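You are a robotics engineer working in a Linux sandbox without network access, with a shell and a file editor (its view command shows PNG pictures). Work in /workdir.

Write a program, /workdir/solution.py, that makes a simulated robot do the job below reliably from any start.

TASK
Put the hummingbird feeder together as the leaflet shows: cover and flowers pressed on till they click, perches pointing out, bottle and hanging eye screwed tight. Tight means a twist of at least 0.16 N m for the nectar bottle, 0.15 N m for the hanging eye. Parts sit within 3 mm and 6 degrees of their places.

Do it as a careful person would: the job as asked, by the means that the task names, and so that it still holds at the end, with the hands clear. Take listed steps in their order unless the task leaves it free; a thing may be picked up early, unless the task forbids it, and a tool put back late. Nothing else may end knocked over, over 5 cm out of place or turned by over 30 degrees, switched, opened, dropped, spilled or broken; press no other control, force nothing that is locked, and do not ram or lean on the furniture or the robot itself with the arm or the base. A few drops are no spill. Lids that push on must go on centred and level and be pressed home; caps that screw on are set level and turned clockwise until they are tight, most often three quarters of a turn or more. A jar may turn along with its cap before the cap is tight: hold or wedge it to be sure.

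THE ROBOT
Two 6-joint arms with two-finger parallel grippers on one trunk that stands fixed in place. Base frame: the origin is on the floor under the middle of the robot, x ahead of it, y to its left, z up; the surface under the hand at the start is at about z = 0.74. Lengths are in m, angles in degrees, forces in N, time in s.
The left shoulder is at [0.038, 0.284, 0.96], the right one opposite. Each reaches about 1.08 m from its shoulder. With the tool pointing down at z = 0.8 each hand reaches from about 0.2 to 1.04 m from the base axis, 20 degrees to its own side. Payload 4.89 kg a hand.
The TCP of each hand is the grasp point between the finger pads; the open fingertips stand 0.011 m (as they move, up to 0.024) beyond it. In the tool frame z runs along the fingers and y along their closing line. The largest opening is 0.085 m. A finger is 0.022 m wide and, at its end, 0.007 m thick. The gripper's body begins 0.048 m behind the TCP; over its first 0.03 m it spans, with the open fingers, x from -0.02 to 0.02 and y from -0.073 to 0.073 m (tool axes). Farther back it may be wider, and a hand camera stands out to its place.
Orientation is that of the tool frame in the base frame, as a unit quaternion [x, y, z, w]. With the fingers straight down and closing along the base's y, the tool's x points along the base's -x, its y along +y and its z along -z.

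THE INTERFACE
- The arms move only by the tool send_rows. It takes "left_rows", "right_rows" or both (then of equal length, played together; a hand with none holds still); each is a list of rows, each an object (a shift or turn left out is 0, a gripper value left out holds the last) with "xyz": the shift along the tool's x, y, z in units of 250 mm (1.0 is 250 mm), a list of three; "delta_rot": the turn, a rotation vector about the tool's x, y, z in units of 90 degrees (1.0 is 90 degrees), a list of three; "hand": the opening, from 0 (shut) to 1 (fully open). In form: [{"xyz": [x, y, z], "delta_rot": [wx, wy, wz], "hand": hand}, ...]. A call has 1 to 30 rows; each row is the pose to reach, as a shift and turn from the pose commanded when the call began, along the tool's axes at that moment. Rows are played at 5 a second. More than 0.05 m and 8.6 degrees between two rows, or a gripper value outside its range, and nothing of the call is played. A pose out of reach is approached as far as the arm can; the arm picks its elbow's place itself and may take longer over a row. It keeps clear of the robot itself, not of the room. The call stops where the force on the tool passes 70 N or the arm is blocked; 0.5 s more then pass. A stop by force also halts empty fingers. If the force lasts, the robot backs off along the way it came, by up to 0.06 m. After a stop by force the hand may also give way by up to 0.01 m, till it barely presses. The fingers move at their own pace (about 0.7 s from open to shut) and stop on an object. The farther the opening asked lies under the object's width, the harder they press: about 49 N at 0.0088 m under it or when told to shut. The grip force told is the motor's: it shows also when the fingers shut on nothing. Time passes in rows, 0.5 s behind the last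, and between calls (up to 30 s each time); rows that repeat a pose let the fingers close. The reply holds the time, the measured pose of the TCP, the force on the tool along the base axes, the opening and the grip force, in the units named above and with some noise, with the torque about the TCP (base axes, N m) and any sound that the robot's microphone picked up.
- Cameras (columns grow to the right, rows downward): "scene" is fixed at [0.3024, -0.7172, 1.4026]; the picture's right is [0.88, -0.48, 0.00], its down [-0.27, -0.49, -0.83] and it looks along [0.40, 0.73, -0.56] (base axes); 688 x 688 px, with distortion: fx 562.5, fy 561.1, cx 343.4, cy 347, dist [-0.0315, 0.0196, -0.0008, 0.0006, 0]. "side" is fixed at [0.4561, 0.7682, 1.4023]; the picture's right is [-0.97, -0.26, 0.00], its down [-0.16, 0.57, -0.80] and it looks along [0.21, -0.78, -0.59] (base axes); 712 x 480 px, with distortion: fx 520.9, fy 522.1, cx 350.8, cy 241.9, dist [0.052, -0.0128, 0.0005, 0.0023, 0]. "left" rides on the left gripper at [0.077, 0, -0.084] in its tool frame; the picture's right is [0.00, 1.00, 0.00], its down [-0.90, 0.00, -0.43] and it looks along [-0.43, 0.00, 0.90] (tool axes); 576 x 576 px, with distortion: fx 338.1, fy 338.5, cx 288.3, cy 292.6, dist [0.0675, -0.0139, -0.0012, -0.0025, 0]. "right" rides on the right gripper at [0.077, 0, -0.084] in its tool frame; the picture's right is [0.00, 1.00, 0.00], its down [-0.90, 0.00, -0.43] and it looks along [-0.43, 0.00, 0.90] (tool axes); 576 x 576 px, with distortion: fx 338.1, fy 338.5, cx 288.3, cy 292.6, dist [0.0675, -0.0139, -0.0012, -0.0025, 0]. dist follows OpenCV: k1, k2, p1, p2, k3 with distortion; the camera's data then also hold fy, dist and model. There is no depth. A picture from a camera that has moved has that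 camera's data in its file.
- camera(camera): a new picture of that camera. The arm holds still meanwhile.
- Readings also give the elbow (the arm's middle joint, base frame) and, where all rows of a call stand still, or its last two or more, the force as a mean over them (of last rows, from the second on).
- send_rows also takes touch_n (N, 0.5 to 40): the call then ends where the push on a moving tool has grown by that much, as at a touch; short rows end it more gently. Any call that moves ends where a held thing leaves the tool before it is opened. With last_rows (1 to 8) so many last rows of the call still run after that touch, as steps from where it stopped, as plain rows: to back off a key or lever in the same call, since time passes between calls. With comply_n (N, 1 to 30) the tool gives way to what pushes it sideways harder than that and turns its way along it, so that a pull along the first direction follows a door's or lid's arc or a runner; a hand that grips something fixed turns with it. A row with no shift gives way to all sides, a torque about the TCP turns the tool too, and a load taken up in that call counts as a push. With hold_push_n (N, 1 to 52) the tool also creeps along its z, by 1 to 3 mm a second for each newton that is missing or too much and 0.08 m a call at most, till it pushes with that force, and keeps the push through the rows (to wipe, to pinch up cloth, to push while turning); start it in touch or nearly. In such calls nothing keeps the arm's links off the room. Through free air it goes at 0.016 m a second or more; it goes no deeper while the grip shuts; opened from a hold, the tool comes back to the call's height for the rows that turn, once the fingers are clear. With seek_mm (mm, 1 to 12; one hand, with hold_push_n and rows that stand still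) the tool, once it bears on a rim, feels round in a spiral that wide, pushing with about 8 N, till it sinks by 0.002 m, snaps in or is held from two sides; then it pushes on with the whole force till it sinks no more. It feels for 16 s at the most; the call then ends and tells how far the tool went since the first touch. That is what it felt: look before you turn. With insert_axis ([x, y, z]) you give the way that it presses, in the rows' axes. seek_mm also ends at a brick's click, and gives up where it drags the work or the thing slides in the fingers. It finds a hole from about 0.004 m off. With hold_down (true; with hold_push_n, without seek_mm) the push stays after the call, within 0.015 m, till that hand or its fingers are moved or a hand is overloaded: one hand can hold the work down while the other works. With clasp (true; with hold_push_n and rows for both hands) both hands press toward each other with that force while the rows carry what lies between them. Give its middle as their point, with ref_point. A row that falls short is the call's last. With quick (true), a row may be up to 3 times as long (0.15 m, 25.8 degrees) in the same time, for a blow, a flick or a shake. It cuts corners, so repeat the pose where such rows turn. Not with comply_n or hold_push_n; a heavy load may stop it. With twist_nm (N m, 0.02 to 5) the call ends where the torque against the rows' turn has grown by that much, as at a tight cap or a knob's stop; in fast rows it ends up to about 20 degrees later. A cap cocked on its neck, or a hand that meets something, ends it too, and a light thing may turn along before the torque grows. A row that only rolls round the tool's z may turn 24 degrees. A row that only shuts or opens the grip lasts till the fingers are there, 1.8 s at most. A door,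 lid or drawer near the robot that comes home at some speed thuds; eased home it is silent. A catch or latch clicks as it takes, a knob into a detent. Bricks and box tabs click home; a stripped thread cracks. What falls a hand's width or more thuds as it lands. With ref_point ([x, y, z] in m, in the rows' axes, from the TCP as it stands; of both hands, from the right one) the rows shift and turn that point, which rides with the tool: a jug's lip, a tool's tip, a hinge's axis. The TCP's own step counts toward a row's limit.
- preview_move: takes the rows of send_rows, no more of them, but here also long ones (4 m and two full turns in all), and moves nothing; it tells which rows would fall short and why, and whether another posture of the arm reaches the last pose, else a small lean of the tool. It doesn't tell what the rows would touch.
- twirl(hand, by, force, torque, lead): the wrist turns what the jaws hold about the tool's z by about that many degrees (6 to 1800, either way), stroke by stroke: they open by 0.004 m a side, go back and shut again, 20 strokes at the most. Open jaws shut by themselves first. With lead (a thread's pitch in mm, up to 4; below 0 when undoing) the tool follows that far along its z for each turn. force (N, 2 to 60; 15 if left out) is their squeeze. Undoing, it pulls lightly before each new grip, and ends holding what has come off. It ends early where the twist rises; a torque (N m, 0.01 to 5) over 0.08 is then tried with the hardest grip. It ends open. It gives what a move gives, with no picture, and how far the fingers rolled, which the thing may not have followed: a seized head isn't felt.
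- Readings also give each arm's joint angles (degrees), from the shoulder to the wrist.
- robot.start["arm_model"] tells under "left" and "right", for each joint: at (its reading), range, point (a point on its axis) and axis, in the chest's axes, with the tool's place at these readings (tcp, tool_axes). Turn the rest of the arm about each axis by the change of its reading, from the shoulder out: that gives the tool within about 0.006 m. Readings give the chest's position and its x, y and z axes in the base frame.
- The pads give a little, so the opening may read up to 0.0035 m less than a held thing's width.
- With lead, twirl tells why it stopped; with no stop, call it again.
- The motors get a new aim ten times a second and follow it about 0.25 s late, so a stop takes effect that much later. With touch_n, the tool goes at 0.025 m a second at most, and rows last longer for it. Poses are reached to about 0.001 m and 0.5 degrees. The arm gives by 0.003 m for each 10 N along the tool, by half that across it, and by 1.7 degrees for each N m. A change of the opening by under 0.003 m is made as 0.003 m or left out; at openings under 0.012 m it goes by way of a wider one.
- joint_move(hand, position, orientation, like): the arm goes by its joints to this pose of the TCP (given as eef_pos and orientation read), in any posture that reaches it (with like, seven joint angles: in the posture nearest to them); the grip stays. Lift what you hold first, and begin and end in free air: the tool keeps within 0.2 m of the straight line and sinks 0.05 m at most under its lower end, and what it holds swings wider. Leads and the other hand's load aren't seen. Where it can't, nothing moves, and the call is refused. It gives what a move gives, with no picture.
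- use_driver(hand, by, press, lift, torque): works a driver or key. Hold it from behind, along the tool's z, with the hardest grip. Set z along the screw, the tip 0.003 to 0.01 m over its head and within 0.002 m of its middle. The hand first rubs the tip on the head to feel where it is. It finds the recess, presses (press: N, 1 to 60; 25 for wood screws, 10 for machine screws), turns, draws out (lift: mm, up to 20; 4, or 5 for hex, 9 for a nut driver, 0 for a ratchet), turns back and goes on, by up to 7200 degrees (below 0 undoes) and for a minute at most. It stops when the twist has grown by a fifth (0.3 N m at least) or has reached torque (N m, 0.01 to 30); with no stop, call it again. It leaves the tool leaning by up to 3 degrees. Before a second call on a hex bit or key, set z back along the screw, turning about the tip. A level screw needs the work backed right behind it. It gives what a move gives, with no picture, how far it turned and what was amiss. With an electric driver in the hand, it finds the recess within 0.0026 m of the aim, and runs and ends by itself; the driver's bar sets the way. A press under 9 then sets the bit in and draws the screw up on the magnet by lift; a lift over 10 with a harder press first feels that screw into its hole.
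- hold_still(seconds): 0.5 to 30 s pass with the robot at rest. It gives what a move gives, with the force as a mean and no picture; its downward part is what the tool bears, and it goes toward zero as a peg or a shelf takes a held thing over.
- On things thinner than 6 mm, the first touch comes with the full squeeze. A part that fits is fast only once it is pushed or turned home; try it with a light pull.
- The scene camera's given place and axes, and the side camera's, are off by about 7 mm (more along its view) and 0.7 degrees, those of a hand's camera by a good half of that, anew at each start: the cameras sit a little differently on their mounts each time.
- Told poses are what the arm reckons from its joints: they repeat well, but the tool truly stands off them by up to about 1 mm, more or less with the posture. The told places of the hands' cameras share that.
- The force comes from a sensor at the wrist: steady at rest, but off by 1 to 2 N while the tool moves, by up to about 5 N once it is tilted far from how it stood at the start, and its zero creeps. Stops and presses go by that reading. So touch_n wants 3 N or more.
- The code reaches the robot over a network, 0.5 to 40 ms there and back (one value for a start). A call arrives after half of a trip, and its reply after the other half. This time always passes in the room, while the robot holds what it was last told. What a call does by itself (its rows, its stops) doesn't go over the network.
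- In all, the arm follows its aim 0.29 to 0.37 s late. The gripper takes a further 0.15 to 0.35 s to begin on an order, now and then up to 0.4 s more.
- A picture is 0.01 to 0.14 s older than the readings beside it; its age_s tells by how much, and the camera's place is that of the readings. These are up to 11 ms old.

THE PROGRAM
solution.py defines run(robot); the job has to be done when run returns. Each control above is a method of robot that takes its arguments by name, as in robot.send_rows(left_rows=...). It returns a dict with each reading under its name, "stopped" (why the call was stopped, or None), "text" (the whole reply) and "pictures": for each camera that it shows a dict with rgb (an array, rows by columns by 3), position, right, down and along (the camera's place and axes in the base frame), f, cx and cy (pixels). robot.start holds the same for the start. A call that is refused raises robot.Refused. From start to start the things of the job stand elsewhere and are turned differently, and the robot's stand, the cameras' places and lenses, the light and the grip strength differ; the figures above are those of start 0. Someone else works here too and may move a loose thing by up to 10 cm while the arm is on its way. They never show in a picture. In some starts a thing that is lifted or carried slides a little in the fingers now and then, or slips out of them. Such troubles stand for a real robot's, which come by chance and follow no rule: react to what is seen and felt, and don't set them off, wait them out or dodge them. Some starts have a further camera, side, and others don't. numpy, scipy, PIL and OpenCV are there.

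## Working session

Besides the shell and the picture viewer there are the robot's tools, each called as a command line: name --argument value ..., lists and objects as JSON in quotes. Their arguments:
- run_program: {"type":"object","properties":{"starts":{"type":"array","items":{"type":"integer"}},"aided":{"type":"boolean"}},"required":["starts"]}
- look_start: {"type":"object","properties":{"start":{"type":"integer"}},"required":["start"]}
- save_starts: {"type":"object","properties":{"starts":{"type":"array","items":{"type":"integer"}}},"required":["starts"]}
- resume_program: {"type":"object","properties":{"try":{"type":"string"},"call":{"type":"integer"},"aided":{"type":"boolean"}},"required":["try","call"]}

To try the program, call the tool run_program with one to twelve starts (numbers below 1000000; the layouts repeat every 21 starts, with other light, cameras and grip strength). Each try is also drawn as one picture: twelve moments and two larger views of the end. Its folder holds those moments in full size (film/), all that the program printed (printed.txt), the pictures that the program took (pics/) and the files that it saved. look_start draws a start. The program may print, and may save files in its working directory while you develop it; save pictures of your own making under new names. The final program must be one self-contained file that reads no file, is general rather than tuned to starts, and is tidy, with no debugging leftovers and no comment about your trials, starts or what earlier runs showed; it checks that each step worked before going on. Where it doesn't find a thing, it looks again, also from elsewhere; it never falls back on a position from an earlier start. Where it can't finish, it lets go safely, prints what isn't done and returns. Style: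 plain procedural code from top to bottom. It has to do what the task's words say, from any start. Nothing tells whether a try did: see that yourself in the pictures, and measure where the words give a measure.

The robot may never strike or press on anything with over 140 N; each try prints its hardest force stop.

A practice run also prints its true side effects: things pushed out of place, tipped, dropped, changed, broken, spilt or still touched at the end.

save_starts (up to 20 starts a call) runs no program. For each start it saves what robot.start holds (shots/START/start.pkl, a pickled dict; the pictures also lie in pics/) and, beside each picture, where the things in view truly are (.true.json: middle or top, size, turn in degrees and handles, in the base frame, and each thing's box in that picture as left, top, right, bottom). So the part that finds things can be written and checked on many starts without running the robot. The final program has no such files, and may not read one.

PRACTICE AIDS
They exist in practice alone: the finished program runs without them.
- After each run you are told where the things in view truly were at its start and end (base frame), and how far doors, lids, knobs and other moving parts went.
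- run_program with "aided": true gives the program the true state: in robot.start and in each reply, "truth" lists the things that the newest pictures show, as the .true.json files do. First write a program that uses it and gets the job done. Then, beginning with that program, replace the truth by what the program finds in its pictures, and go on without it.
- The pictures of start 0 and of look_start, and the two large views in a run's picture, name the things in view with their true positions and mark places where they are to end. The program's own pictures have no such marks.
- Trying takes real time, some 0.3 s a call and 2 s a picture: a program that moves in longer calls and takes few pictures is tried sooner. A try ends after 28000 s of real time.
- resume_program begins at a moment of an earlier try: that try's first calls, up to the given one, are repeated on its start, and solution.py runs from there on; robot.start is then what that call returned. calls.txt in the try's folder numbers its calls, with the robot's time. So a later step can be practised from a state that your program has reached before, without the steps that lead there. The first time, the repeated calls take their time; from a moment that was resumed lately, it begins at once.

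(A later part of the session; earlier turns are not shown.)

```bash
cd /workdir; cat src/c_see.py
```

```text
# ---------------------------------------------------------------- seeing

def read_picture(hand, picture, tool, opening):
    """Undoes the lens and the colour cast, and marks the parts' colours and what the fingers hide."""
    focal, centre = picture["f"], np.array([picture["cx"], picture["cy"]])
    lens = np.array([[focal, 0, centre[0]], [0, picture["fy"], centre[1]], [0, 0, 1]])
    plain = np.array([[focal, 0, centre[0]], [0, focal, centre[1]], [0, 0, 1]])
    rgb = cv2.undistort(picture["rgb"], lens, np.array(picture["dist"], float), None, plain).astype(np.float32)
    sample = rgb[::4, ::4].reshape(-1, 3)
    grey = sample[(sample.max(1) > 90) & (np.ptp(sample, axis=1) < 0.28 * sample.max(1))]
    rgb /= np.median(grey / grey.mean(1, keepdims=True), axis=0)
    smooth = cv2.GaussianBlur(rgb, (0, 0), 0.7)
    r, g, b = np.moveaxis(smooth, 2, 0)
    rosy, warm = (r - g) / (r + 12), (g - b) / (r + 12)
    masks = {"green": (g - np.maximum(r, b)) / (g + 12) > 0.17,
             "yellow": ((warm > 0.42) & (g > 0.66 * r) | (warm > 0.25) & (rosy < 0.42 * warm)) & (r > 0.95 * g),
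             "red": (rosy > 0.36) & (warm < 0.13)}
    masks["pink"] = (rosy > 0.05) & (warm < 0.3 * rosy) & ~masks["red"]
    masks["wood"] = (rosy > 0.1) & (warm > 0.15) & ~masks["yellow"]
    for colour, mask in masks.items():
        mask = mask.astype(np.uint8)
        if colour in ("pink", "wood"):
            mask = cv2.morphologyEx(cv2.medianBlur(mask, 5), cv2.MORPH_OPEN, np.ones((5, 5), np.uint8))
            mask = 1 - grown(~grown(mask, 6), 6).astype(np.uint8)
        borders = cv2.findContours(mask, cv2.RETR_EXTERNAL, cv2.CHAIN_APPROX_NONE)[0]
        masks[colour] = cv2.drawContours(mask, borders, -1, 1, cv2.FILLED) > 0
    masks["pink"] &= ~masks["red"]
    view = {"hand": hand, "camera": camera_pose(picture), "tool": tool, "focal": focal, "centre": centre,
            "rgb": rgb, "masks": masks}
    tip, half = fingertip(opening), opening / 2
    pad = box(-12, 12, half - 0.5, half + 9, tip - 40, tip + 1)
    pads = paint(outlines(view, [pad, pad * (1, -1, 1)], tool), rgb.shape[:2])
    dark = (smooth.max(2) < 75) & (np.ptp(smooth, axis=2) < 14)
    view["hidden"] = grown(dark | pads, 1)
    covered = view["hidden"].copy()
    view["edges"] = {}
    for colour, mask in masks.items():
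        view["edges"][colour] = find_edges(rgb, mask, covered)
        covered |= mask
    view["covered"] = covered
    return view


def camera_pose(picture):
    pose = shift(*1000 * np.array(picture["position"]))
    pose[:3, :3] = Rotation.from_matrix(np.array([picture["right"], picture["down"], picture["along"]]).T).as_matrix()
    return pose


def look(hand):
    picture = world["robot"].camera(camera=hand)["pictures"][hand]
    return read_picture(hand, picture, tool_of(hand), opening_of(hand))


def find_edges(rgb, mask, covered):
    """Points on a mask's border, to a fraction of a pixel, with their outward directions."""
    borders = cv2.findContours(mask.astype(np.uint8), cv2.RETR_EXTERNAL, cv2.CHAIN_APPROX_NONE)[0]
    points = np.vstack([np.zeros((0, 2), int)] + [border[::2, 0] for border in borders if len(border) > 20])
    soft = cv2.GaussianBlur(mask.astype(np.float32), (0, 0), 1.5)
    normals = -np.stack([cv2.Sobel(soft, cv2.CV_32F, *order)[points[:, 1], points[:, 0]]
                         for order in ((1, 0), (0, 1))], 1)
    normals /= norm(normals, axis=1, keepdims=True) + 1e-9
    probes = points[:, None] + np.arange(-2, 3.1, 0.5)[:, None] * normals[:, None]
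    colours = np.stack([map_coordinates(rgb[..., k], probes[..., ::-1].T, order=1, mode="nearest").T
                        for k in range(3)], 2)
    contrast = colours[:, :1] - colours[:, -1:]
    share = ((colours - colours[:, -1:]) * contrast).sum(2) / ((contrast ** 2).sum(2) + 1e-6)
    points = points + (np.clip(share, 0, 1).sum(1, keepdims=True) / 2 - 2.25) * normals
    column, row = np.clip(np.round(probes[:, -1]).astype(int), 0, len(mask) - 1).T
    keep = (points.min(1) > 4) & (points.max(1) < len(mask) - 5) & ~(mask | covered)[row, column]
    return points[keep], normals[keep]


def camera_of(view):
    return view["camera"] @ world["mount error"][view["hand"]]


def project(view, points):
    local = placed(inv(camera_of(view)), points)
    return view["centre"] + view["focal"] * local[..., :2] / np.maximum(local[..., 2:], 20)


def on_level(view, pixel, height):
    """The point at a height that a pixel shows."""
    camera = camera_of(view)
    ray = camera[:3, :3] @ np.r_[(pixel - view["centre"]) / view["focal"], 1]
    return camera[:3, 3] + ray * (height - camera[2, 3]) / min(ray[2], -1e-3)


def outlines(view, pieces, pose):
    return [cv2.convexHull(project(view, placed(pose, piece)).astype(np.float32))[:, 0] for piece in pieces]


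def paint(polygons, size, corner=(0, 0), scale=1.0):
    """The pixels whose middles lie within any of the convex polygons."""
    fine = np.zeros((3 * size[0], 3 * size[1]), np.uint8)
    for polygon in polygons:
        cv2.fillConvexPoly(fine, np.round(((polygon - corner) * scale * 3 + 1) * 16).astype(np.int32), 1, shift=4)
    return fine[1::3, 1::3] > 0


def grown(mask, radius):
    return cv2.dilate(mask.astype(np.uint8), cv2.getStructuringElement(cv2.MORPH_ELLIPSE, (2 * radius + 1,) * 2)) > 0


def stencil(view, kind, pose, scale=1.0):
    """A thing's silhouette and a band round it, with the picture's pixel at their corner."""
    polygons = outlines(view, SHAPES[kind][COLOUR[kind]], pose)
    low, high = np.vstack(polygons).min(0), np.vstack(polygons).max(0)
    band = int(np.clip(round(0.07 * (high - low).max() * scale), 2, 6))
    corner = np.floor(low - (band + 1) / scale)
    size = np.ceil((high - corner) * scale).astype(int)[::-1] + band + 2
    inside = paint(polygons, size, corner, scale)
    return inside, grown(inside, band) & ~inside, corner


def cut_out(image, corner, size, scale=1.0, border=0.0):
    if scale < 1:
        image = cv2.blur(image.astype(np.float32), (int(0.5 / scale) * 2 + 1,) * 2)
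    mapping = np.array([[scale, 0, -scale * corner[0]], [0, scale, -scale * corner[1]]])
    return cv2.warpAffine(image.astype(np.float32), mapping, (int(size[1]), int(size[0])), borderValue=border)


def in_sight(view, kind, pose):
    local = placed(inv(camera_of(view)), middle_of(kind, pose))
    return 40 < local[2] and norm(local) < 560 and np.abs(local[:2]).max() < 0.85 * local[2]


def same_place(thing, kind, pose):
    return COLOUR[thing["kind"]] == COLOUR[kind] and norm(middle_of(thing["kind"], thing["pose"]) - middle_of(kind, pose)) < 16


def silhouettes(view, listed, colour=None):
    """The outlines of the listed things, or of what they have of one colour."""
    return [polygon for thing in listed if placed(inv(camera_of(view)), thing["pose"][:3, 3])[2] > 60
            for own, pieces in SHAPES[thing["kind"]].items() if colour in (None, own)
            for polygon in outlines(view, pieces, thing["pose"])]


def apart_from_others(views, thing):
    """The views without the edges that other things of the same colour make."""
    colour, others, kept = COLOUR[thing["kind"]], [other for other in things if other is not thing], []
    for view in views:
        points, normals = view["edges"][colour]
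        taken = grown(paint(silhouettes(view, others, colour), view["hidden"].shape), 3)[tuple(points.T[::-1].astype(int))]
        kept.append(view | {"edges": view["edges"] | {colour: (points[~taken], normals[~taken])}})
    return kept


def likeness(views, kind, pose):
    """How well the pictures show a thing at a pose (1 at best), and in how many it would be seen.

    What others of its colour fill doesn't count, nor what higher things or unknown ones may hide.
    """
    scores, weights, middle = [0.0], [1e-6], middle_of(kind, pose)
    others = [thing for thing in things if norm((thing["pose"][:3, 3] - middle)[:2]) < 220 and not same_place(thing, kind, pose)]
    higher = [thing for thing in others if middle_of(thing["kind"], thing["pose"])[2] > middle[2]]
    for view in views:
        if in_sight(view, kind, pose):
            inside, band, corner = stencil(view, kind, pose)
            own, hidden, covered = (cut_out(mask, corner, inside.shape, border=border) > 0 for mask, border in
                                    ((view["masks"][COLOUR[kind]], 0), (view["hidden"], 1), (view["covered"], 1)))
            taken = paint(silhouettes(view, others, COLOUR[kind]) + silhouettes(view, higher), inside.shape, corner)
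            clear = ~grown(taken, 2) & (own | ~hidden)
            shown = clear & (own | ~covered | paint(silhouettes(view, others), inside.shape, corner))
            if shown[inside].mean() > (0.15 if kind == "base" else 0.3) and (band & clear).any():
                scores.append(own[inside & shown].mean() - own[band & clear].mean())
                weights.append(shown[inside].mean())
    return np.average(scores, weights=weights), sum(weights)


def outline_gaps(view, colour, pieces, pose, gate):
    """For the edges near a shape's outline: their distance from it, its normal and its point in space."""
    corners = [placed(pose, piece) for piece in pieces]
    pixels = [project(view, piece) for piece in corners]
    edges, normals = view["edges"][colour]
    near = ((edges > np.vstack(pixels).min(0) - gate) & (edges < np.vstack(pixels).max(0) + gate)).all(1)
    edges, normals = edges[near], normals[near]
    gaps, across, points = np.full(len(edges), np.inf), np.zeros((len(edges), 2)), np.zeros((len(edges), 3))
    for corner, pixel in zip(corners, pixels):
        starts = cv2.convexHull(pixel.astype(np.float32), returnPoints=False)[:, 0]
        ends = np.roll(starts, -1)
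        sides = pixel[ends] - pixel[starts]
        lengths = norm(sides, axis=1) + 1e-9
        out = sides[:, ::-1] * (1, -1) / lengths[:, None]
        heights = np.where(lengths > 1e-3, edges @ out.T - (out * pixel[starts]).sum(1), -np.inf)
        nearer = heights.max(1) < gaps
        k = heights.argmax(1)[nearer]
        share = np.clip(((edges[nearer] - pixel[starts[k]]) * sides[k]).sum(1) / lengths[k] ** 2, 0, 1)[:, None]
        gaps[nearer], across[nearer] = heights.max(1)[nearer], out[k]
        points[nearer] = (1 - share) * corner[starts[k]] + share * corner[ends[k]]
    keep = (np.abs(gaps) < gate) & ((across * normals).sum(1) > 0.5)
    return gaps[keep], across[keep], points[keep]


def fit(views, kind, pose, spread, axes=np.eye(3), pivot=None, calibrate=False):
    """Moves a shape till its outlines lie on the pictures' edges.

    spread tells how far it may be off along the axes and about them, through its middle or a pivot.
    The outlines may also swell a little, as blur makes them, and a flower may spin on its stem.
    With calibrate, the camera's place on its mount is found as well.
    """
    views = [view for view in views if in_sight(view, kind, pose)]
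    firmness = 1 / np.r_[spread, 0.5, 30 if kind == "flower" else 0.001, [4] * 3, [0.5] * 3][:14 if calibrate else 8]
    total = np.zeros(len(firmness))
    for gate in (30, 30, 20) * calibrate + (14, 14, 10, 7, 5, 3, 3, 2, 2):
        middle = middle_of(kind, pose) if pivot is None else pivot
        rows, wanted = [np.diag(firmness)], [-firmness * total]
        for view in views:
            camera = camera_of(view)
            for colour in SHAPES[kind].keys() & view["edges"].keys():
                gaps, across, points = outline_gaps(view, colour, SHAPES[kind][colour], pose, gate)
                local = placed(inv(camera), points)
                pull = np.c_[across, -(across * local[:, :2]).sum(1) / local[:, 2]] * view["focal"] / local[:, 2:]
                force = pull @ camera[:3, :3].T
                slopes = np.c_[force @ axes, np.radians(np.cross(points - middle, force)) @ axes, np.ones(len(gaps)),
                               np.radians(np.cross(points - pose[:3, 3], force)) @ pose[:3, 2],
                               -pull, -np.radians(np.cross(local, pull))][:, :len(total)]
                weights = (1 - (gaps / gate) ** 2) / max(1.0, gate / 3) * (0.3 if colour == "pink" else 1.0)
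                rows.append(slopes * weights[:, None])
                wanted.append((gaps - total[6]) * weights)
        step = np.linalg.lstsq(np.vstack(rows), np.concatenate(wanted), rcond=None)[0]
        total += step
        pose = shift(*axes @ step[:3]) @ about(middle, turn(*axes @ step[3:6])) @ pose @ turn(z=step[7])
        if calibrate:
            hand = views[0]["hand"]
            world["mount error"][hand] = world["mount error"][hand] @ shift(*step[8:11]) @ turn(*step[11:])
    return pose


FLAT = (30, 30, 0.001, 0.001, 0.001, 30)  # the spread of a thing that lies flat on its support
LEANING = (30, 30, 6, 12, 12, 30)          # and of one that may lean on another


def lying(kind, down, yaw, point, level):
    """The pose of a thing that lies on a level with its middle over a point."""
    pose = turn(z=yaw) @ turn_onto(down, -UP)
    middle = middle_of(kind, pose)
    return shift(point[0] - middle[0], point[1] - middle[1], level - placed(pose, SKIN[kind])[:, 2].min()) @ pose


def aligned(views, pose, yaws):
    """The base's pose after the turn at which its sockets and the parts on it fall best on their colours."""
    marks = [("red", points) for points in around(box(68, 75, -5, 5, 22, 30), 4)]
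    marks += [(COLOUR[thing["kind"]], placed(thing["seat"], SKIN[thing["kind"]][::5]))
              for thing in mounted("flower") + mounted("perch")]
    poses, match = np.array([pose @ turn(z=yaw) for yaw in yaws]), -0.001 * np.abs(yaws)
    for view in views:
        for colour, points in marks:
            pixels = project(view, points @ poses[:, :3, :3].transpose(0, 2, 1) + pose[:3, 3])
            match += map_coordinates(view["masks"][colour].astype(float), pixels.T[::-1], order=0).mean(0) / len(views)
    return poses[match.argmax()]


def settle(views, kind, pose):
    """Fits a thing as lying flat or, where several pictures show that clearly better, as leaning."""
    pose = fit(views, kind, pose, FLAT)
    if kind == "base":
        pose = fit(views, kind, aligned(views, pose, np.arange(-44, 45, 2)), FLAT)
    score, seen = likeness(views, kind, pose)
    if seen > 1.2 and score < 0.85 and kind != "base":
        leaning = fit(views, kind, pose, LEANING)
        height = placed(leaning, SKIN[kind])[:, 2].min() - TABLE
        leaning = fit(views, kind, shift(z=max(-height, 0)) @ leaning, FLAT)
        better = likeness(views, kind, leaning)[0]
        if better > score + 0.05 and (height > 5 or angle_between(leaning[2, :3], pose[2, :3]) > 5):
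            return leaning, better - 0.04
    return pose, score


def guesses(view, kind, blob, fresh, level):
    """For each way to lie and each turn, the place in a blob where a thing's silhouette matches best."""
    spot = np.array([blob[0] + blob[2] / 2, blob[1] + blob[3] / 2])
    span = np.ptp(SKIN[kind], axis=0).max() * view["focal"] / norm(on_level(view, spot, level) - camera_of(view)[:3, 3])
    if fresh[blob[1]:blob[1] + blob[3], blob[0]:blob[0] + blob[2]].sum() < 0.04 * span ** 2:
        return []
    scale = min(1.0, 48 / span)
    corner, size = blob[:2] - span, np.ceil((blob[[3, 2]] + 2 * span) * scale)
    own = cut_out(fresh, corner, size, scale)
    signs = own - (1 - cut_out(view["covered"], corner, size, scale, border=1.0))
    found = []
    for down, period in LIES[kind]:
        for yaw in range(0, period, 15):
            height = middle_of(kind, lying(kind, down, 0, (0, 0), level))[2]
            pose = lying(kind, down, yaw, on_level(view, spot, height), level)
            inside, band, origin = stencil(view, kind, pose, scale)
            if (np.array(inside.shape) <= size).all():
                match = (cv2.matchTemplate(signs, inside.astype(np.float32), cv2.TM_CCORR) / inside.sum()
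                         - cv2.matchTemplate(own, band.astype(np.float32), cv2.TM_CCORR) / band.sum())
                _, score, _, best = cv2.minMaxLoc(match)
                point = on_level(view, spot + corner + np.array(best) / scale - origin, height)
                found.append((score, kind, lying(kind, down, yaw, point, level)))
    return found


def on_table(point):
    return 470 < point[0] < 1100 and abs(point[1]) < 600


def identify(view, views, colour, blob, fresh):
    """The thing that explains a blob of colour best in all the pictures, or None."""
    point = on_level(view, blob[:2] + blob[2:4] / 2, TABLE + 12)
    if not on_table(point) or norm(point - camera_of(view)[:3, 3]) > 520:
        return None
    kinds = [kind for kind in world["kinds"] if COLOUR[kind] == colour]
    found = [guess for kind in kinds for guess in guesses(view, kind, blob, fresh, TABLE)]
    if any(norm((point - base["pose"][:3, 3])[:2]) < 90 for base in loose("base")):
        found += [guess for kind in kinds if kind in ("flower", "perch", "eye")
                  for guess in guesses(view, kind, blob, fresh, TABLE + 31)]
    tried, best = [], {"score": 0.7 if colour == "red" else 0.55}
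    found.sort(key=lambda guess: -guess[0])
    for score, kind, pose in found:
        before = [at for other, at in tried if other == kind]
        alike = [at for at in before if norm(pose[2] - at[2]) < 0.1]
        if score > max(0.1, found[0][0] - 0.4) and (
                not alike or len(before) < 4 and all(norm(turn_of(inv(at) @ pose)) > 35 for at in alike)):
            tried.append((kind, pose))
            pose, score = settle(views, kind, fit([view], kind, pose, FLAT))
            # Things mostly stand upright, and a basin fills nearly all of a cover's outline.
            score += 0.1 * (kind == "basin") - 0.03 * (pose[2, 2] < 0.999)
            # At the back it takes two pictures to tell a part from its drawing on the leaflet.
            if score > best["score"] and likeness(views, kind, pose)[1] > (1.2 if pose[0, 3] > 990 else 0.55):
                if kind == "base":
                    pose = aligned(views, pose, np.arange(-180, 180, 90))
                best = {"kind": kind, "pose": pose, "score": score, "studied": False}
    return best if "kind" in best else None


def unexplained(view, colour):
    """The pixels of a colour that belong to no known thing."""
    return view["masks"][colour] & ~grown(paint(silhouettes(view, things, colour), view["hidden"].shape), 3)


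def take_stock(views, colours=("red", "green", "yellow", "pink", "wood")):
    """Brings the list of things up to date: follows those that moved a little, drops those that are gone, adds new ones."""
    for thing in [thing for kind in world["kinds"] for thing in loose(kind)]:
        score, seen = likeness(views, thing["kind"], thing["pose"])
        if seen > 0.55 and score < 0.75:
            forget(thing)
            pose, score = settle(views, thing["kind"], thing["pose"])
            if score > 0.35:
                things.append(thing)
                set_pose(thing, pose if score > 0.55 else thing["pose"])
    for colour in colours:
        blobs = [(view, blob) for view in views
                 for blob in cv2.connectedComponentsWithStats(unexplained(view, colour).astype(np.uint8))[2][1:] if blob[4] > 60]
        for view, blob in sorted(blobs, key=lambda pair: norm(pair[1][:2] + pair[1][2:4] / 2 - pair[0]["centre"] * (1, 0.75))):
            while True:
                thing = identify(view, views, colour, blob, unexplained(view, colour))
                if thing is None or not add(thing):
                    break


def add(thing):
    """Lists a newly seen thing, unless it is one that is listed there already."""
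    if any(same_place(other, thing["kind"], thing["pose"]) for other in things):
        return False
    if thing["kind"] == "base":
        for other in loose("base") + [other for kind in SEATS for other in loose(kind)
                                      if norm(other["pose"][:2, 3] - thing["pose"][:2, 3]) < 80]:
            forget(other)
    things.append(thing)
    set_pose(thing, thing["pose"])
    return True


def facing(hand, orientation, point, distance, spot=(0, -0.23)):
    """The pose, turned like orientation and high enough, whose camera has a point at a spot of its picture."""
    ray = orientation[:3, :3] @ world["mount"][:3, :3] @ np.r_[spot, 1] / norm(np.r_[spot, 1])
    pose = shift(*point - ray * distance - placed(orientation, world["mount"][:3, 3])) @ orientation
    return shift(*ray * shortfall(hand, pose) / min(ray[2], -0.5)) @ pose


def look_at(hand, point, distance, yaw=0, spot=(0, -0.23), preferred=()):
    """Takes a picture of a point, with the tool turned as preferred or leaning outward as far as reach demands.

    Gives a list of views, which is empty if the hand didn't get there.
    """
    leaning = [turn(*lean * np.cross(outward(hand, point), UP)) @ turn(z=yaw) @ DOWN for lean in range(0, 51, 10)]
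    for orientation in [*preferred, *leaning]:
        pose = facing(hand, orientation, point, distance, spot)
        if arm_angles(hand, pose) is not None:
            return [look(hand)] if travel(hand, pose, None if hand in held else WIDE) else []
    return []
```

```bash
cd /workdir; cat src/d_plan.py
```

```text
def survey(yaw=0):
    """Pictures of the whole work top, by each hand for its own side."""
    return [view for hand in HANDS for x, y in ((620, 340), (900, 340), (900, 110), (620, 110))
            for view in look_at(hand, np.array([x, y * SIDE[hand], TABLE]), 370, yaw)]


def look_round(point):
    """Looks at a place from three sides."""
    hand = next(iter(held), "left" if point[1] > 0 else "right")
    known, spot = list(things), (0, -0.23 if held else 0)
    take_stock([view for yaw in (-100, 0, 100) for view in look_at(hand, point, 250, yaw, spot)])
    for thing in things:
        thing["studied"] |= all(thing is not other for other in known)


def look_again(thing):
    """Drops what is known of a thing and looks for it where it was."""
    forget(thing)
    look_round(np.r_[middle_of(thing["kind"], thing["pose"])[:2], TABLE + 10])


def find(kind, count=1):
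    """The loose things of a kind, after looking all over the table again if too few are known."""
    for yaw in (0, 50, -50):
        if len(loose(kind)) < count:
            take_stock(survey(yaw))
    if not loose(kind):
        raise RuntimeError(f"no {kind} is to be seen")
    return loose(kind)


def follow(thing, views):
    """Measures a thing afresh. If it isn't there as it was, looks for it close by and tells so."""
    pose, score = settle(apart_from_others(views, thing), thing["kind"], thing["pose"])
    if score > (0.6 if thing["kind"] == "bottle" else 0.72):
        set_pose(thing, pose)
        return True
    look_again(thing)
    return False


def calibrate(hand):
    """Finds how a hand's camera sits on its mount, from pictures of one large part from near and far and all sides."""
    for _ in range(4):
        thing = min(loose("basin") + loose("cover") or find("basin"),
                    key=lambda thing: norm(thing["pose"][:2, 3] - (500, 100 * SIDE[hand])) - 100 * (thing["kind"] == "basin"))
        kind, point = thing["kind"], middle_of(thing["kind"], thing["pose"])
        views = [view for yaw, distance, spot in ((-135, 170, (0, -0.3)), (-90, 310, (-0.1, -0.4)), (-45, 170, (0.25, -0.3)),
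                                                  (45, 170, (0, -0.3)), (90, 310, (0.1, -0.4)), (135, 170, (-0.25, -0.3)))
                 for view in look_at(hand, point, distance, yaw, spot)]
        forget(thing)
        before = world["mount error"][hand]
        pose = fit(views, kind, lying(kind, -UP, turn_of(thing["pose"])[2], point, TABLE), FLAT, calibrate=True)
        scores = [likeness([view], kind, pose)[0] for view in views]
        if len(scores) > 3 and np.median(scores) > 0.85 and min(scores) > 0.6:
            add(thing | {"pose": pose})
            return
        world["mount error"][hand] = before
        take_stock(views[-2:], ["red"])
    raise RuntimeError(f"the {hand} camera's pictures don't agree")


# ---------------------------------------------------------------- choosing grips and places

def leaning_pinch(width, height, past, lean):
    """The tool's pose whose pads lie on the z axis and reach down to a height."""
    side = -1 if lean < 0 else 1
    corner = shift(side * ((11 + past) * min(abs(lean), 90) / 90 - 11), 0, height)
    return corner @ turn(y=-lean) @ shift(x=11 * side) @ DOWN @ shift(z=-fingertip(width))


def pinches(kind):
    """Tool poses in a part's own frame that pinch it, each with its width and whether it holds a low end."""
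    found = [(turn(z=yaw) @ shift(y=radius) @ leaning_pinch(width, height, past, lean), width, False, abs(lean))
             for width, height, past, radius, yaws, leans in PINCHES[kind] for lean in leans for yaw in yaws]
    found += [(end @ turn(z=yaw) @ leaning_pinch(width, -height, past, lean), width, True, abs(lean))
              for width, height, past, end, yaws, leans in LOW_PINCHES.get(kind, []) for lean in leans for yaw in yaws]
    return [dict(zip(("pose", "width", "low", "lean"), pinch)) for pinch in found]


def rough_pinches(thing):
    """Pinches from above that hold a thing as it lies, well enough to carry it to a better place."""
    kind, found = thing["kind"], []
    points, middle = placed(thing["pose"], SKIN[kind]), middle_of(kind, thing["pose"])
    floor = max(points[:, 2].min() + 2, points[:, 2].max() - 40)
    heading = max(thing["pose"][:2, 0], thing["pose"][:2, 2], key=norm)
    for yaw in np.degrees(np.arctan2(heading[1], heading[0])) + ALL_ROUND:
        for lean in LEANS + (-55, 55):
            for offset in range(-36, 37, 9):
                frame = shift(*middle[:2], floor + 11 * abs(np.sin(np.radians(lean)))) @ turn(z=yaw) @ shift(x=offset)
                frame = frame @ turn(y=lean) @ DOWN
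                local = placed(inv(frame), points)
                local = local[(np.abs(local[:, 0]) < 13) & (local[:, 2] < 2)]
                if len(local) and 3 < np.ptp(local[:, 1]) < WIDE - 16:
                    low, high = local[:, 1].min(), local[:, 1].max()
                    spots = np.array([local[np.abs(local[:, 1] - side) < 0.7].mean(0) for side in (low, high)])
                    skew = angle_between(spots[1] - spots[0], (0, 1, 0))
                    if skew < 15 and np.abs(spots[:, 0]).max() < 8 and spots[:, 2].max() < -2:
                        pose = inv(thing["pose"]) @ frame @ shift(0, (low + high) / 2, -fingertip(high - low))
                        found.append({"pose": pose, "width": high - low, "low": False, "lean": 30 + skew + abs(offset) / 2})
    return found


def backed(tool, height):
    """The tool drawn back along its fingers till it is so much higher."""
    return tool @ shift(z=height / min(tool[2, 2], -0.5))


def posture(hand, tool):
    """What it costs that the tool leans, that the wrist is rolled, that the camera looks flatly and that it failed so before."""
    roll = angle_between(-tool[:3, 0], outward(hand, tool[:3, 3]))
    sight = angle_between(tool[:3, :3] @ (-77, 0, 170), -UP)
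    failures = sum(norm(pose[:3, 3] - tool[:3, 3]) < 30 and pose[:3, 0] @ tool[:3, 0] > 0.6 for pose in world["in vain"])
    return angle_between(tool[:3, 2], -UP) + 0.04 * roll + 0.5 * max(0.0, sight - 35) + 30 * failures


def obstacles(but):
    return [placed(thing["pose"], SKIN[thing["kind"]]) for thing in things if thing is not but]


def strain(hand, tool, start, width, opening, clouds):
    """What it costs to come to a pose from a start: little room and a stretched arm. Infinite if it can't be done."""
    corners = placed(tool, np.vstack([hand_points(width), hand_points(opening)]))
    if corners[:, 2].min() < TABLE + 0.8:
        return np.inf
    # The leaflet leans back somewhere behind the parts.
    cost = max(0.0, (corners[:, 0] - 0.45 * (corners[:, 2] - TABLE)).max() - max(980, tool[0, 3] + 12))
    boxes = np.vstack([hand_boxes(opening), hand_boxes(width)[:1]])
    way = between(tool, start, 18.0)
    for points in clouds:
        points = points[norm(points - tool[:3, 3], axis=1) < 230]
        if len(points):
            gap = min(hand_gap(pose, boxes, points) for pose in [tool] + way)
            if gap < 1.2:
                return np.inf
            cost += 3 * max(0.0, 9 - gap)
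    points = np.vstack(clouds + [np.zeros((1, 3))])
    for pose in (shift(z=25) @ tool, tool, start):
        angles = arm_angles(hand, pose)
        if angles is None:
            return np.inf
        joints = np.vstack([arm_pose(hand, angles)[1][2:], placed(pose, 150 * -UP)])
        links = np.vstack([np.linspace(a, b, 7) for a, b in zip(joints, joints[1:])])
        if links[:, 2].min() < TABLE + 75 or cKDTree(links).query(points, distance_upper_bound=72)[0].min() < 72:
            return np.inf
        cost += 0.4 * max(0.0, 35 - angles[2])
    top, angles = overhead(hand, start)
    if angles is None or any(hand_gap(pose, boxes, points) < 8 for pose in between(start, top, 30.0)):
        return np.inf
    return cost


def plan_place(hand, thing, grip, width, goals):
    """The cost and the number of the goal at which a part, so gripped, is best put down."""
    clouds = obstacles(thing)
    tools = [goal @ inv(grip) for goal in goals]
    best = (np.inf, None)
    for bound, k in sorted((posture(hand, tool), k) for k, tool in enumerate(tools)):
        if bound > min(best[0] - 12, 85):
            break
        cost = bound + strain(hand, tools[k], shift(z=45) @ tools[k], width, width + 8, clouds)
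        if cost < best[0] and not bumps(thing, goals[k]):
            best = (cost, k)
    return best


def bumps(thing, pose):
    """Whether a part, lowered to a pose, would meet a loose thing other than the basin."""
    own = placed(pose, SKIN[thing["kind"]])
    others = np.vstack([placed(other["pose"], SKIN[other["kind"]]) for other in things if other is not thing
                        and "seat" not in other and other["kind"] not in ("basin", "base")] + [np.zeros((1, 3))])
    others = others[others[:, 2] > own[:, 2].min() - 5]
    return len(others) > 0 and cKDTree(own[:, :2]).query(others[:, :2], distance_upper_bound=5)[0].min() < 5


def plan_meeting(giver, thing, giving, width):
    """The taker's pinch and the part's pose at which the hands meet in a V, low over a free spot, or None."""
    taker, options = OTHER[giver], []
    own = placed(giving, np.vstack([hand_points(width, 5), hand_points(width + 12, 5)]))
    for pinch in pinches(thing["kind"]):
        spread = angle_between(giving[:3, 2], pinch["pose"][:3, 2])
        if not pinch["low"] and 55 < spread < 170:
            alike = abs(giving[:3, 1] @ pinch["pose"][:3, 1])
            options.append((pinch["lean"] + 25 * alike + 0.3 * abs(spread - 90), pinch))
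    spots, clouds, tries = (free_spot(thing, 130), (640, 0)), obstacles(thing), 0
    for _, pinch in sorted(options, key=lambda option: option[0]):
        taking = pinch["pose"]
        boxes = np.vstack([hand_boxes(pinch["width"]), hand_boxes(pinch["width"] + 18)])
        if tries == 8 or min(hand_gap(taking @ shift(z=-back), boxes, own) for back in (0, 15, 30)) < 3:
            continue
        tries += 1
        across, down = giving[:3, 2] - taking[:3, 2], giving[:3, 2] + taking[:3, 2]
        frame = np.eye(4)
        frame[1, :3], frame[2, :3] = -SIDE[giver] * across / norm(across), -down / norm(down)
        frame[0, :3] = np.cross(frame[1, :3], frame[2, :3])
        for spot, lift, pitch in product(spots, (15, 90), (0, -25, 20)):
            pose = shift(*spot, TABLE) @ turn(y=pitch) @ frame @ shift(*-(giving[:3, 3] + taking[:3, 3]) / 2)
            pose = shift(z=lift + max(shortfall(giver, pose @ giving), shortfall(taker, pose @ taking))) @ pose
            if all(strain(hand, pose @ tool, pose @ tool @ shift(z=-100), width, width + 18, clouds) < 20
                   for hand, tool in ((giver, giving), (taker, taking))):
                return pinch, pose
    return None


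def plan_pick(choice, hands, goals, near=None):
    """The best thing to pick up, with hand, pinch and opening, or None. Poses like near are preferred.

    The pinch lets the thing be put at one of the goals; with no goals, it only has to hold.
    """
    kind, options = choice[0]["kind"], []
    for thing in choice:
        for pinch in pinches(kind) + ([] if goals else rough_pinches(thing)):
            tool = thing["pose"] @ pinch["pose"]
            if tool[2, 2] < -0.5:
                extra = (50 if pinch["low"] else pinch["lean"]) + (0 if near is None else 0.1 * norm(turn_of(inv(near) @ tool)))
                options += [(posture(hand, tool) + extra, hand, thing, pinch, tool) for hand in hands]
    clouds = {id(thing): obstacles(thing) for thing in choice}
    least, best, failed = np.inf, None, []
    for bound, hand, thing, pinch, tool in sorted(options, key=lambda option: option[0]):
        if bound > least - 2:
            break
        width, own = pinch["width"], placed(thing["pose"], SKIN[kind])
        if failed.count((hand, pinch["lean"])) > 1 or arm_angles(hand, tool) is None:
            continue
        if hand_gap(tool, hand_boxes(width + 8)[1:], own) < 1:
            continue
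        cost, play = min((bound + 16 - play + strain(hand, tool, backed(tool, 68), width, width + play, clouds[id(thing)]), play)
                         for play in (16, 9))
        if cost < least - 2:
            if not goals or (plan_meeting(hand, thing, pinch["pose"], width) if pinch["low"] else
                             plan_place(hand, thing, inv(pinch["pose"]), width, goals)[1] is not None):
                least, best = cost, (hand, thing, pinch, width + play)
            elif pinch["low"]:
                failed.append((hand, pinch["lean"]))
    return best


def free_spot(thing, wanted):
    """The place within easy reach of both arms that has most room round it, up to the room wanted."""
    spots = np.array([(x, y) for x in range(560, 781, 10) for y in range(-200, 201, 10)] + [thing["pose"][:2, 3]])
    room = np.full(len(spots), float(wanted))
    for other in things:
        if other is not thing:
            gaps = cKDTree(placed(other["pose"], SKIN[other["kind"]])[:, :2]).query(spots)[0]
            room = np.minimum(room, gaps - (25 if other["kind"] in ("bottle", "moat", "eye") else 0))
    worth = room - 0.08 * norm(spots - (640, 0), axis=1)
    worth[-1] += 8 if 560 < spots[-1, 0] < 780 and abs(spots[-1, 1]) < 200 else -np.inf
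    return spots[worth.argmax()]
```

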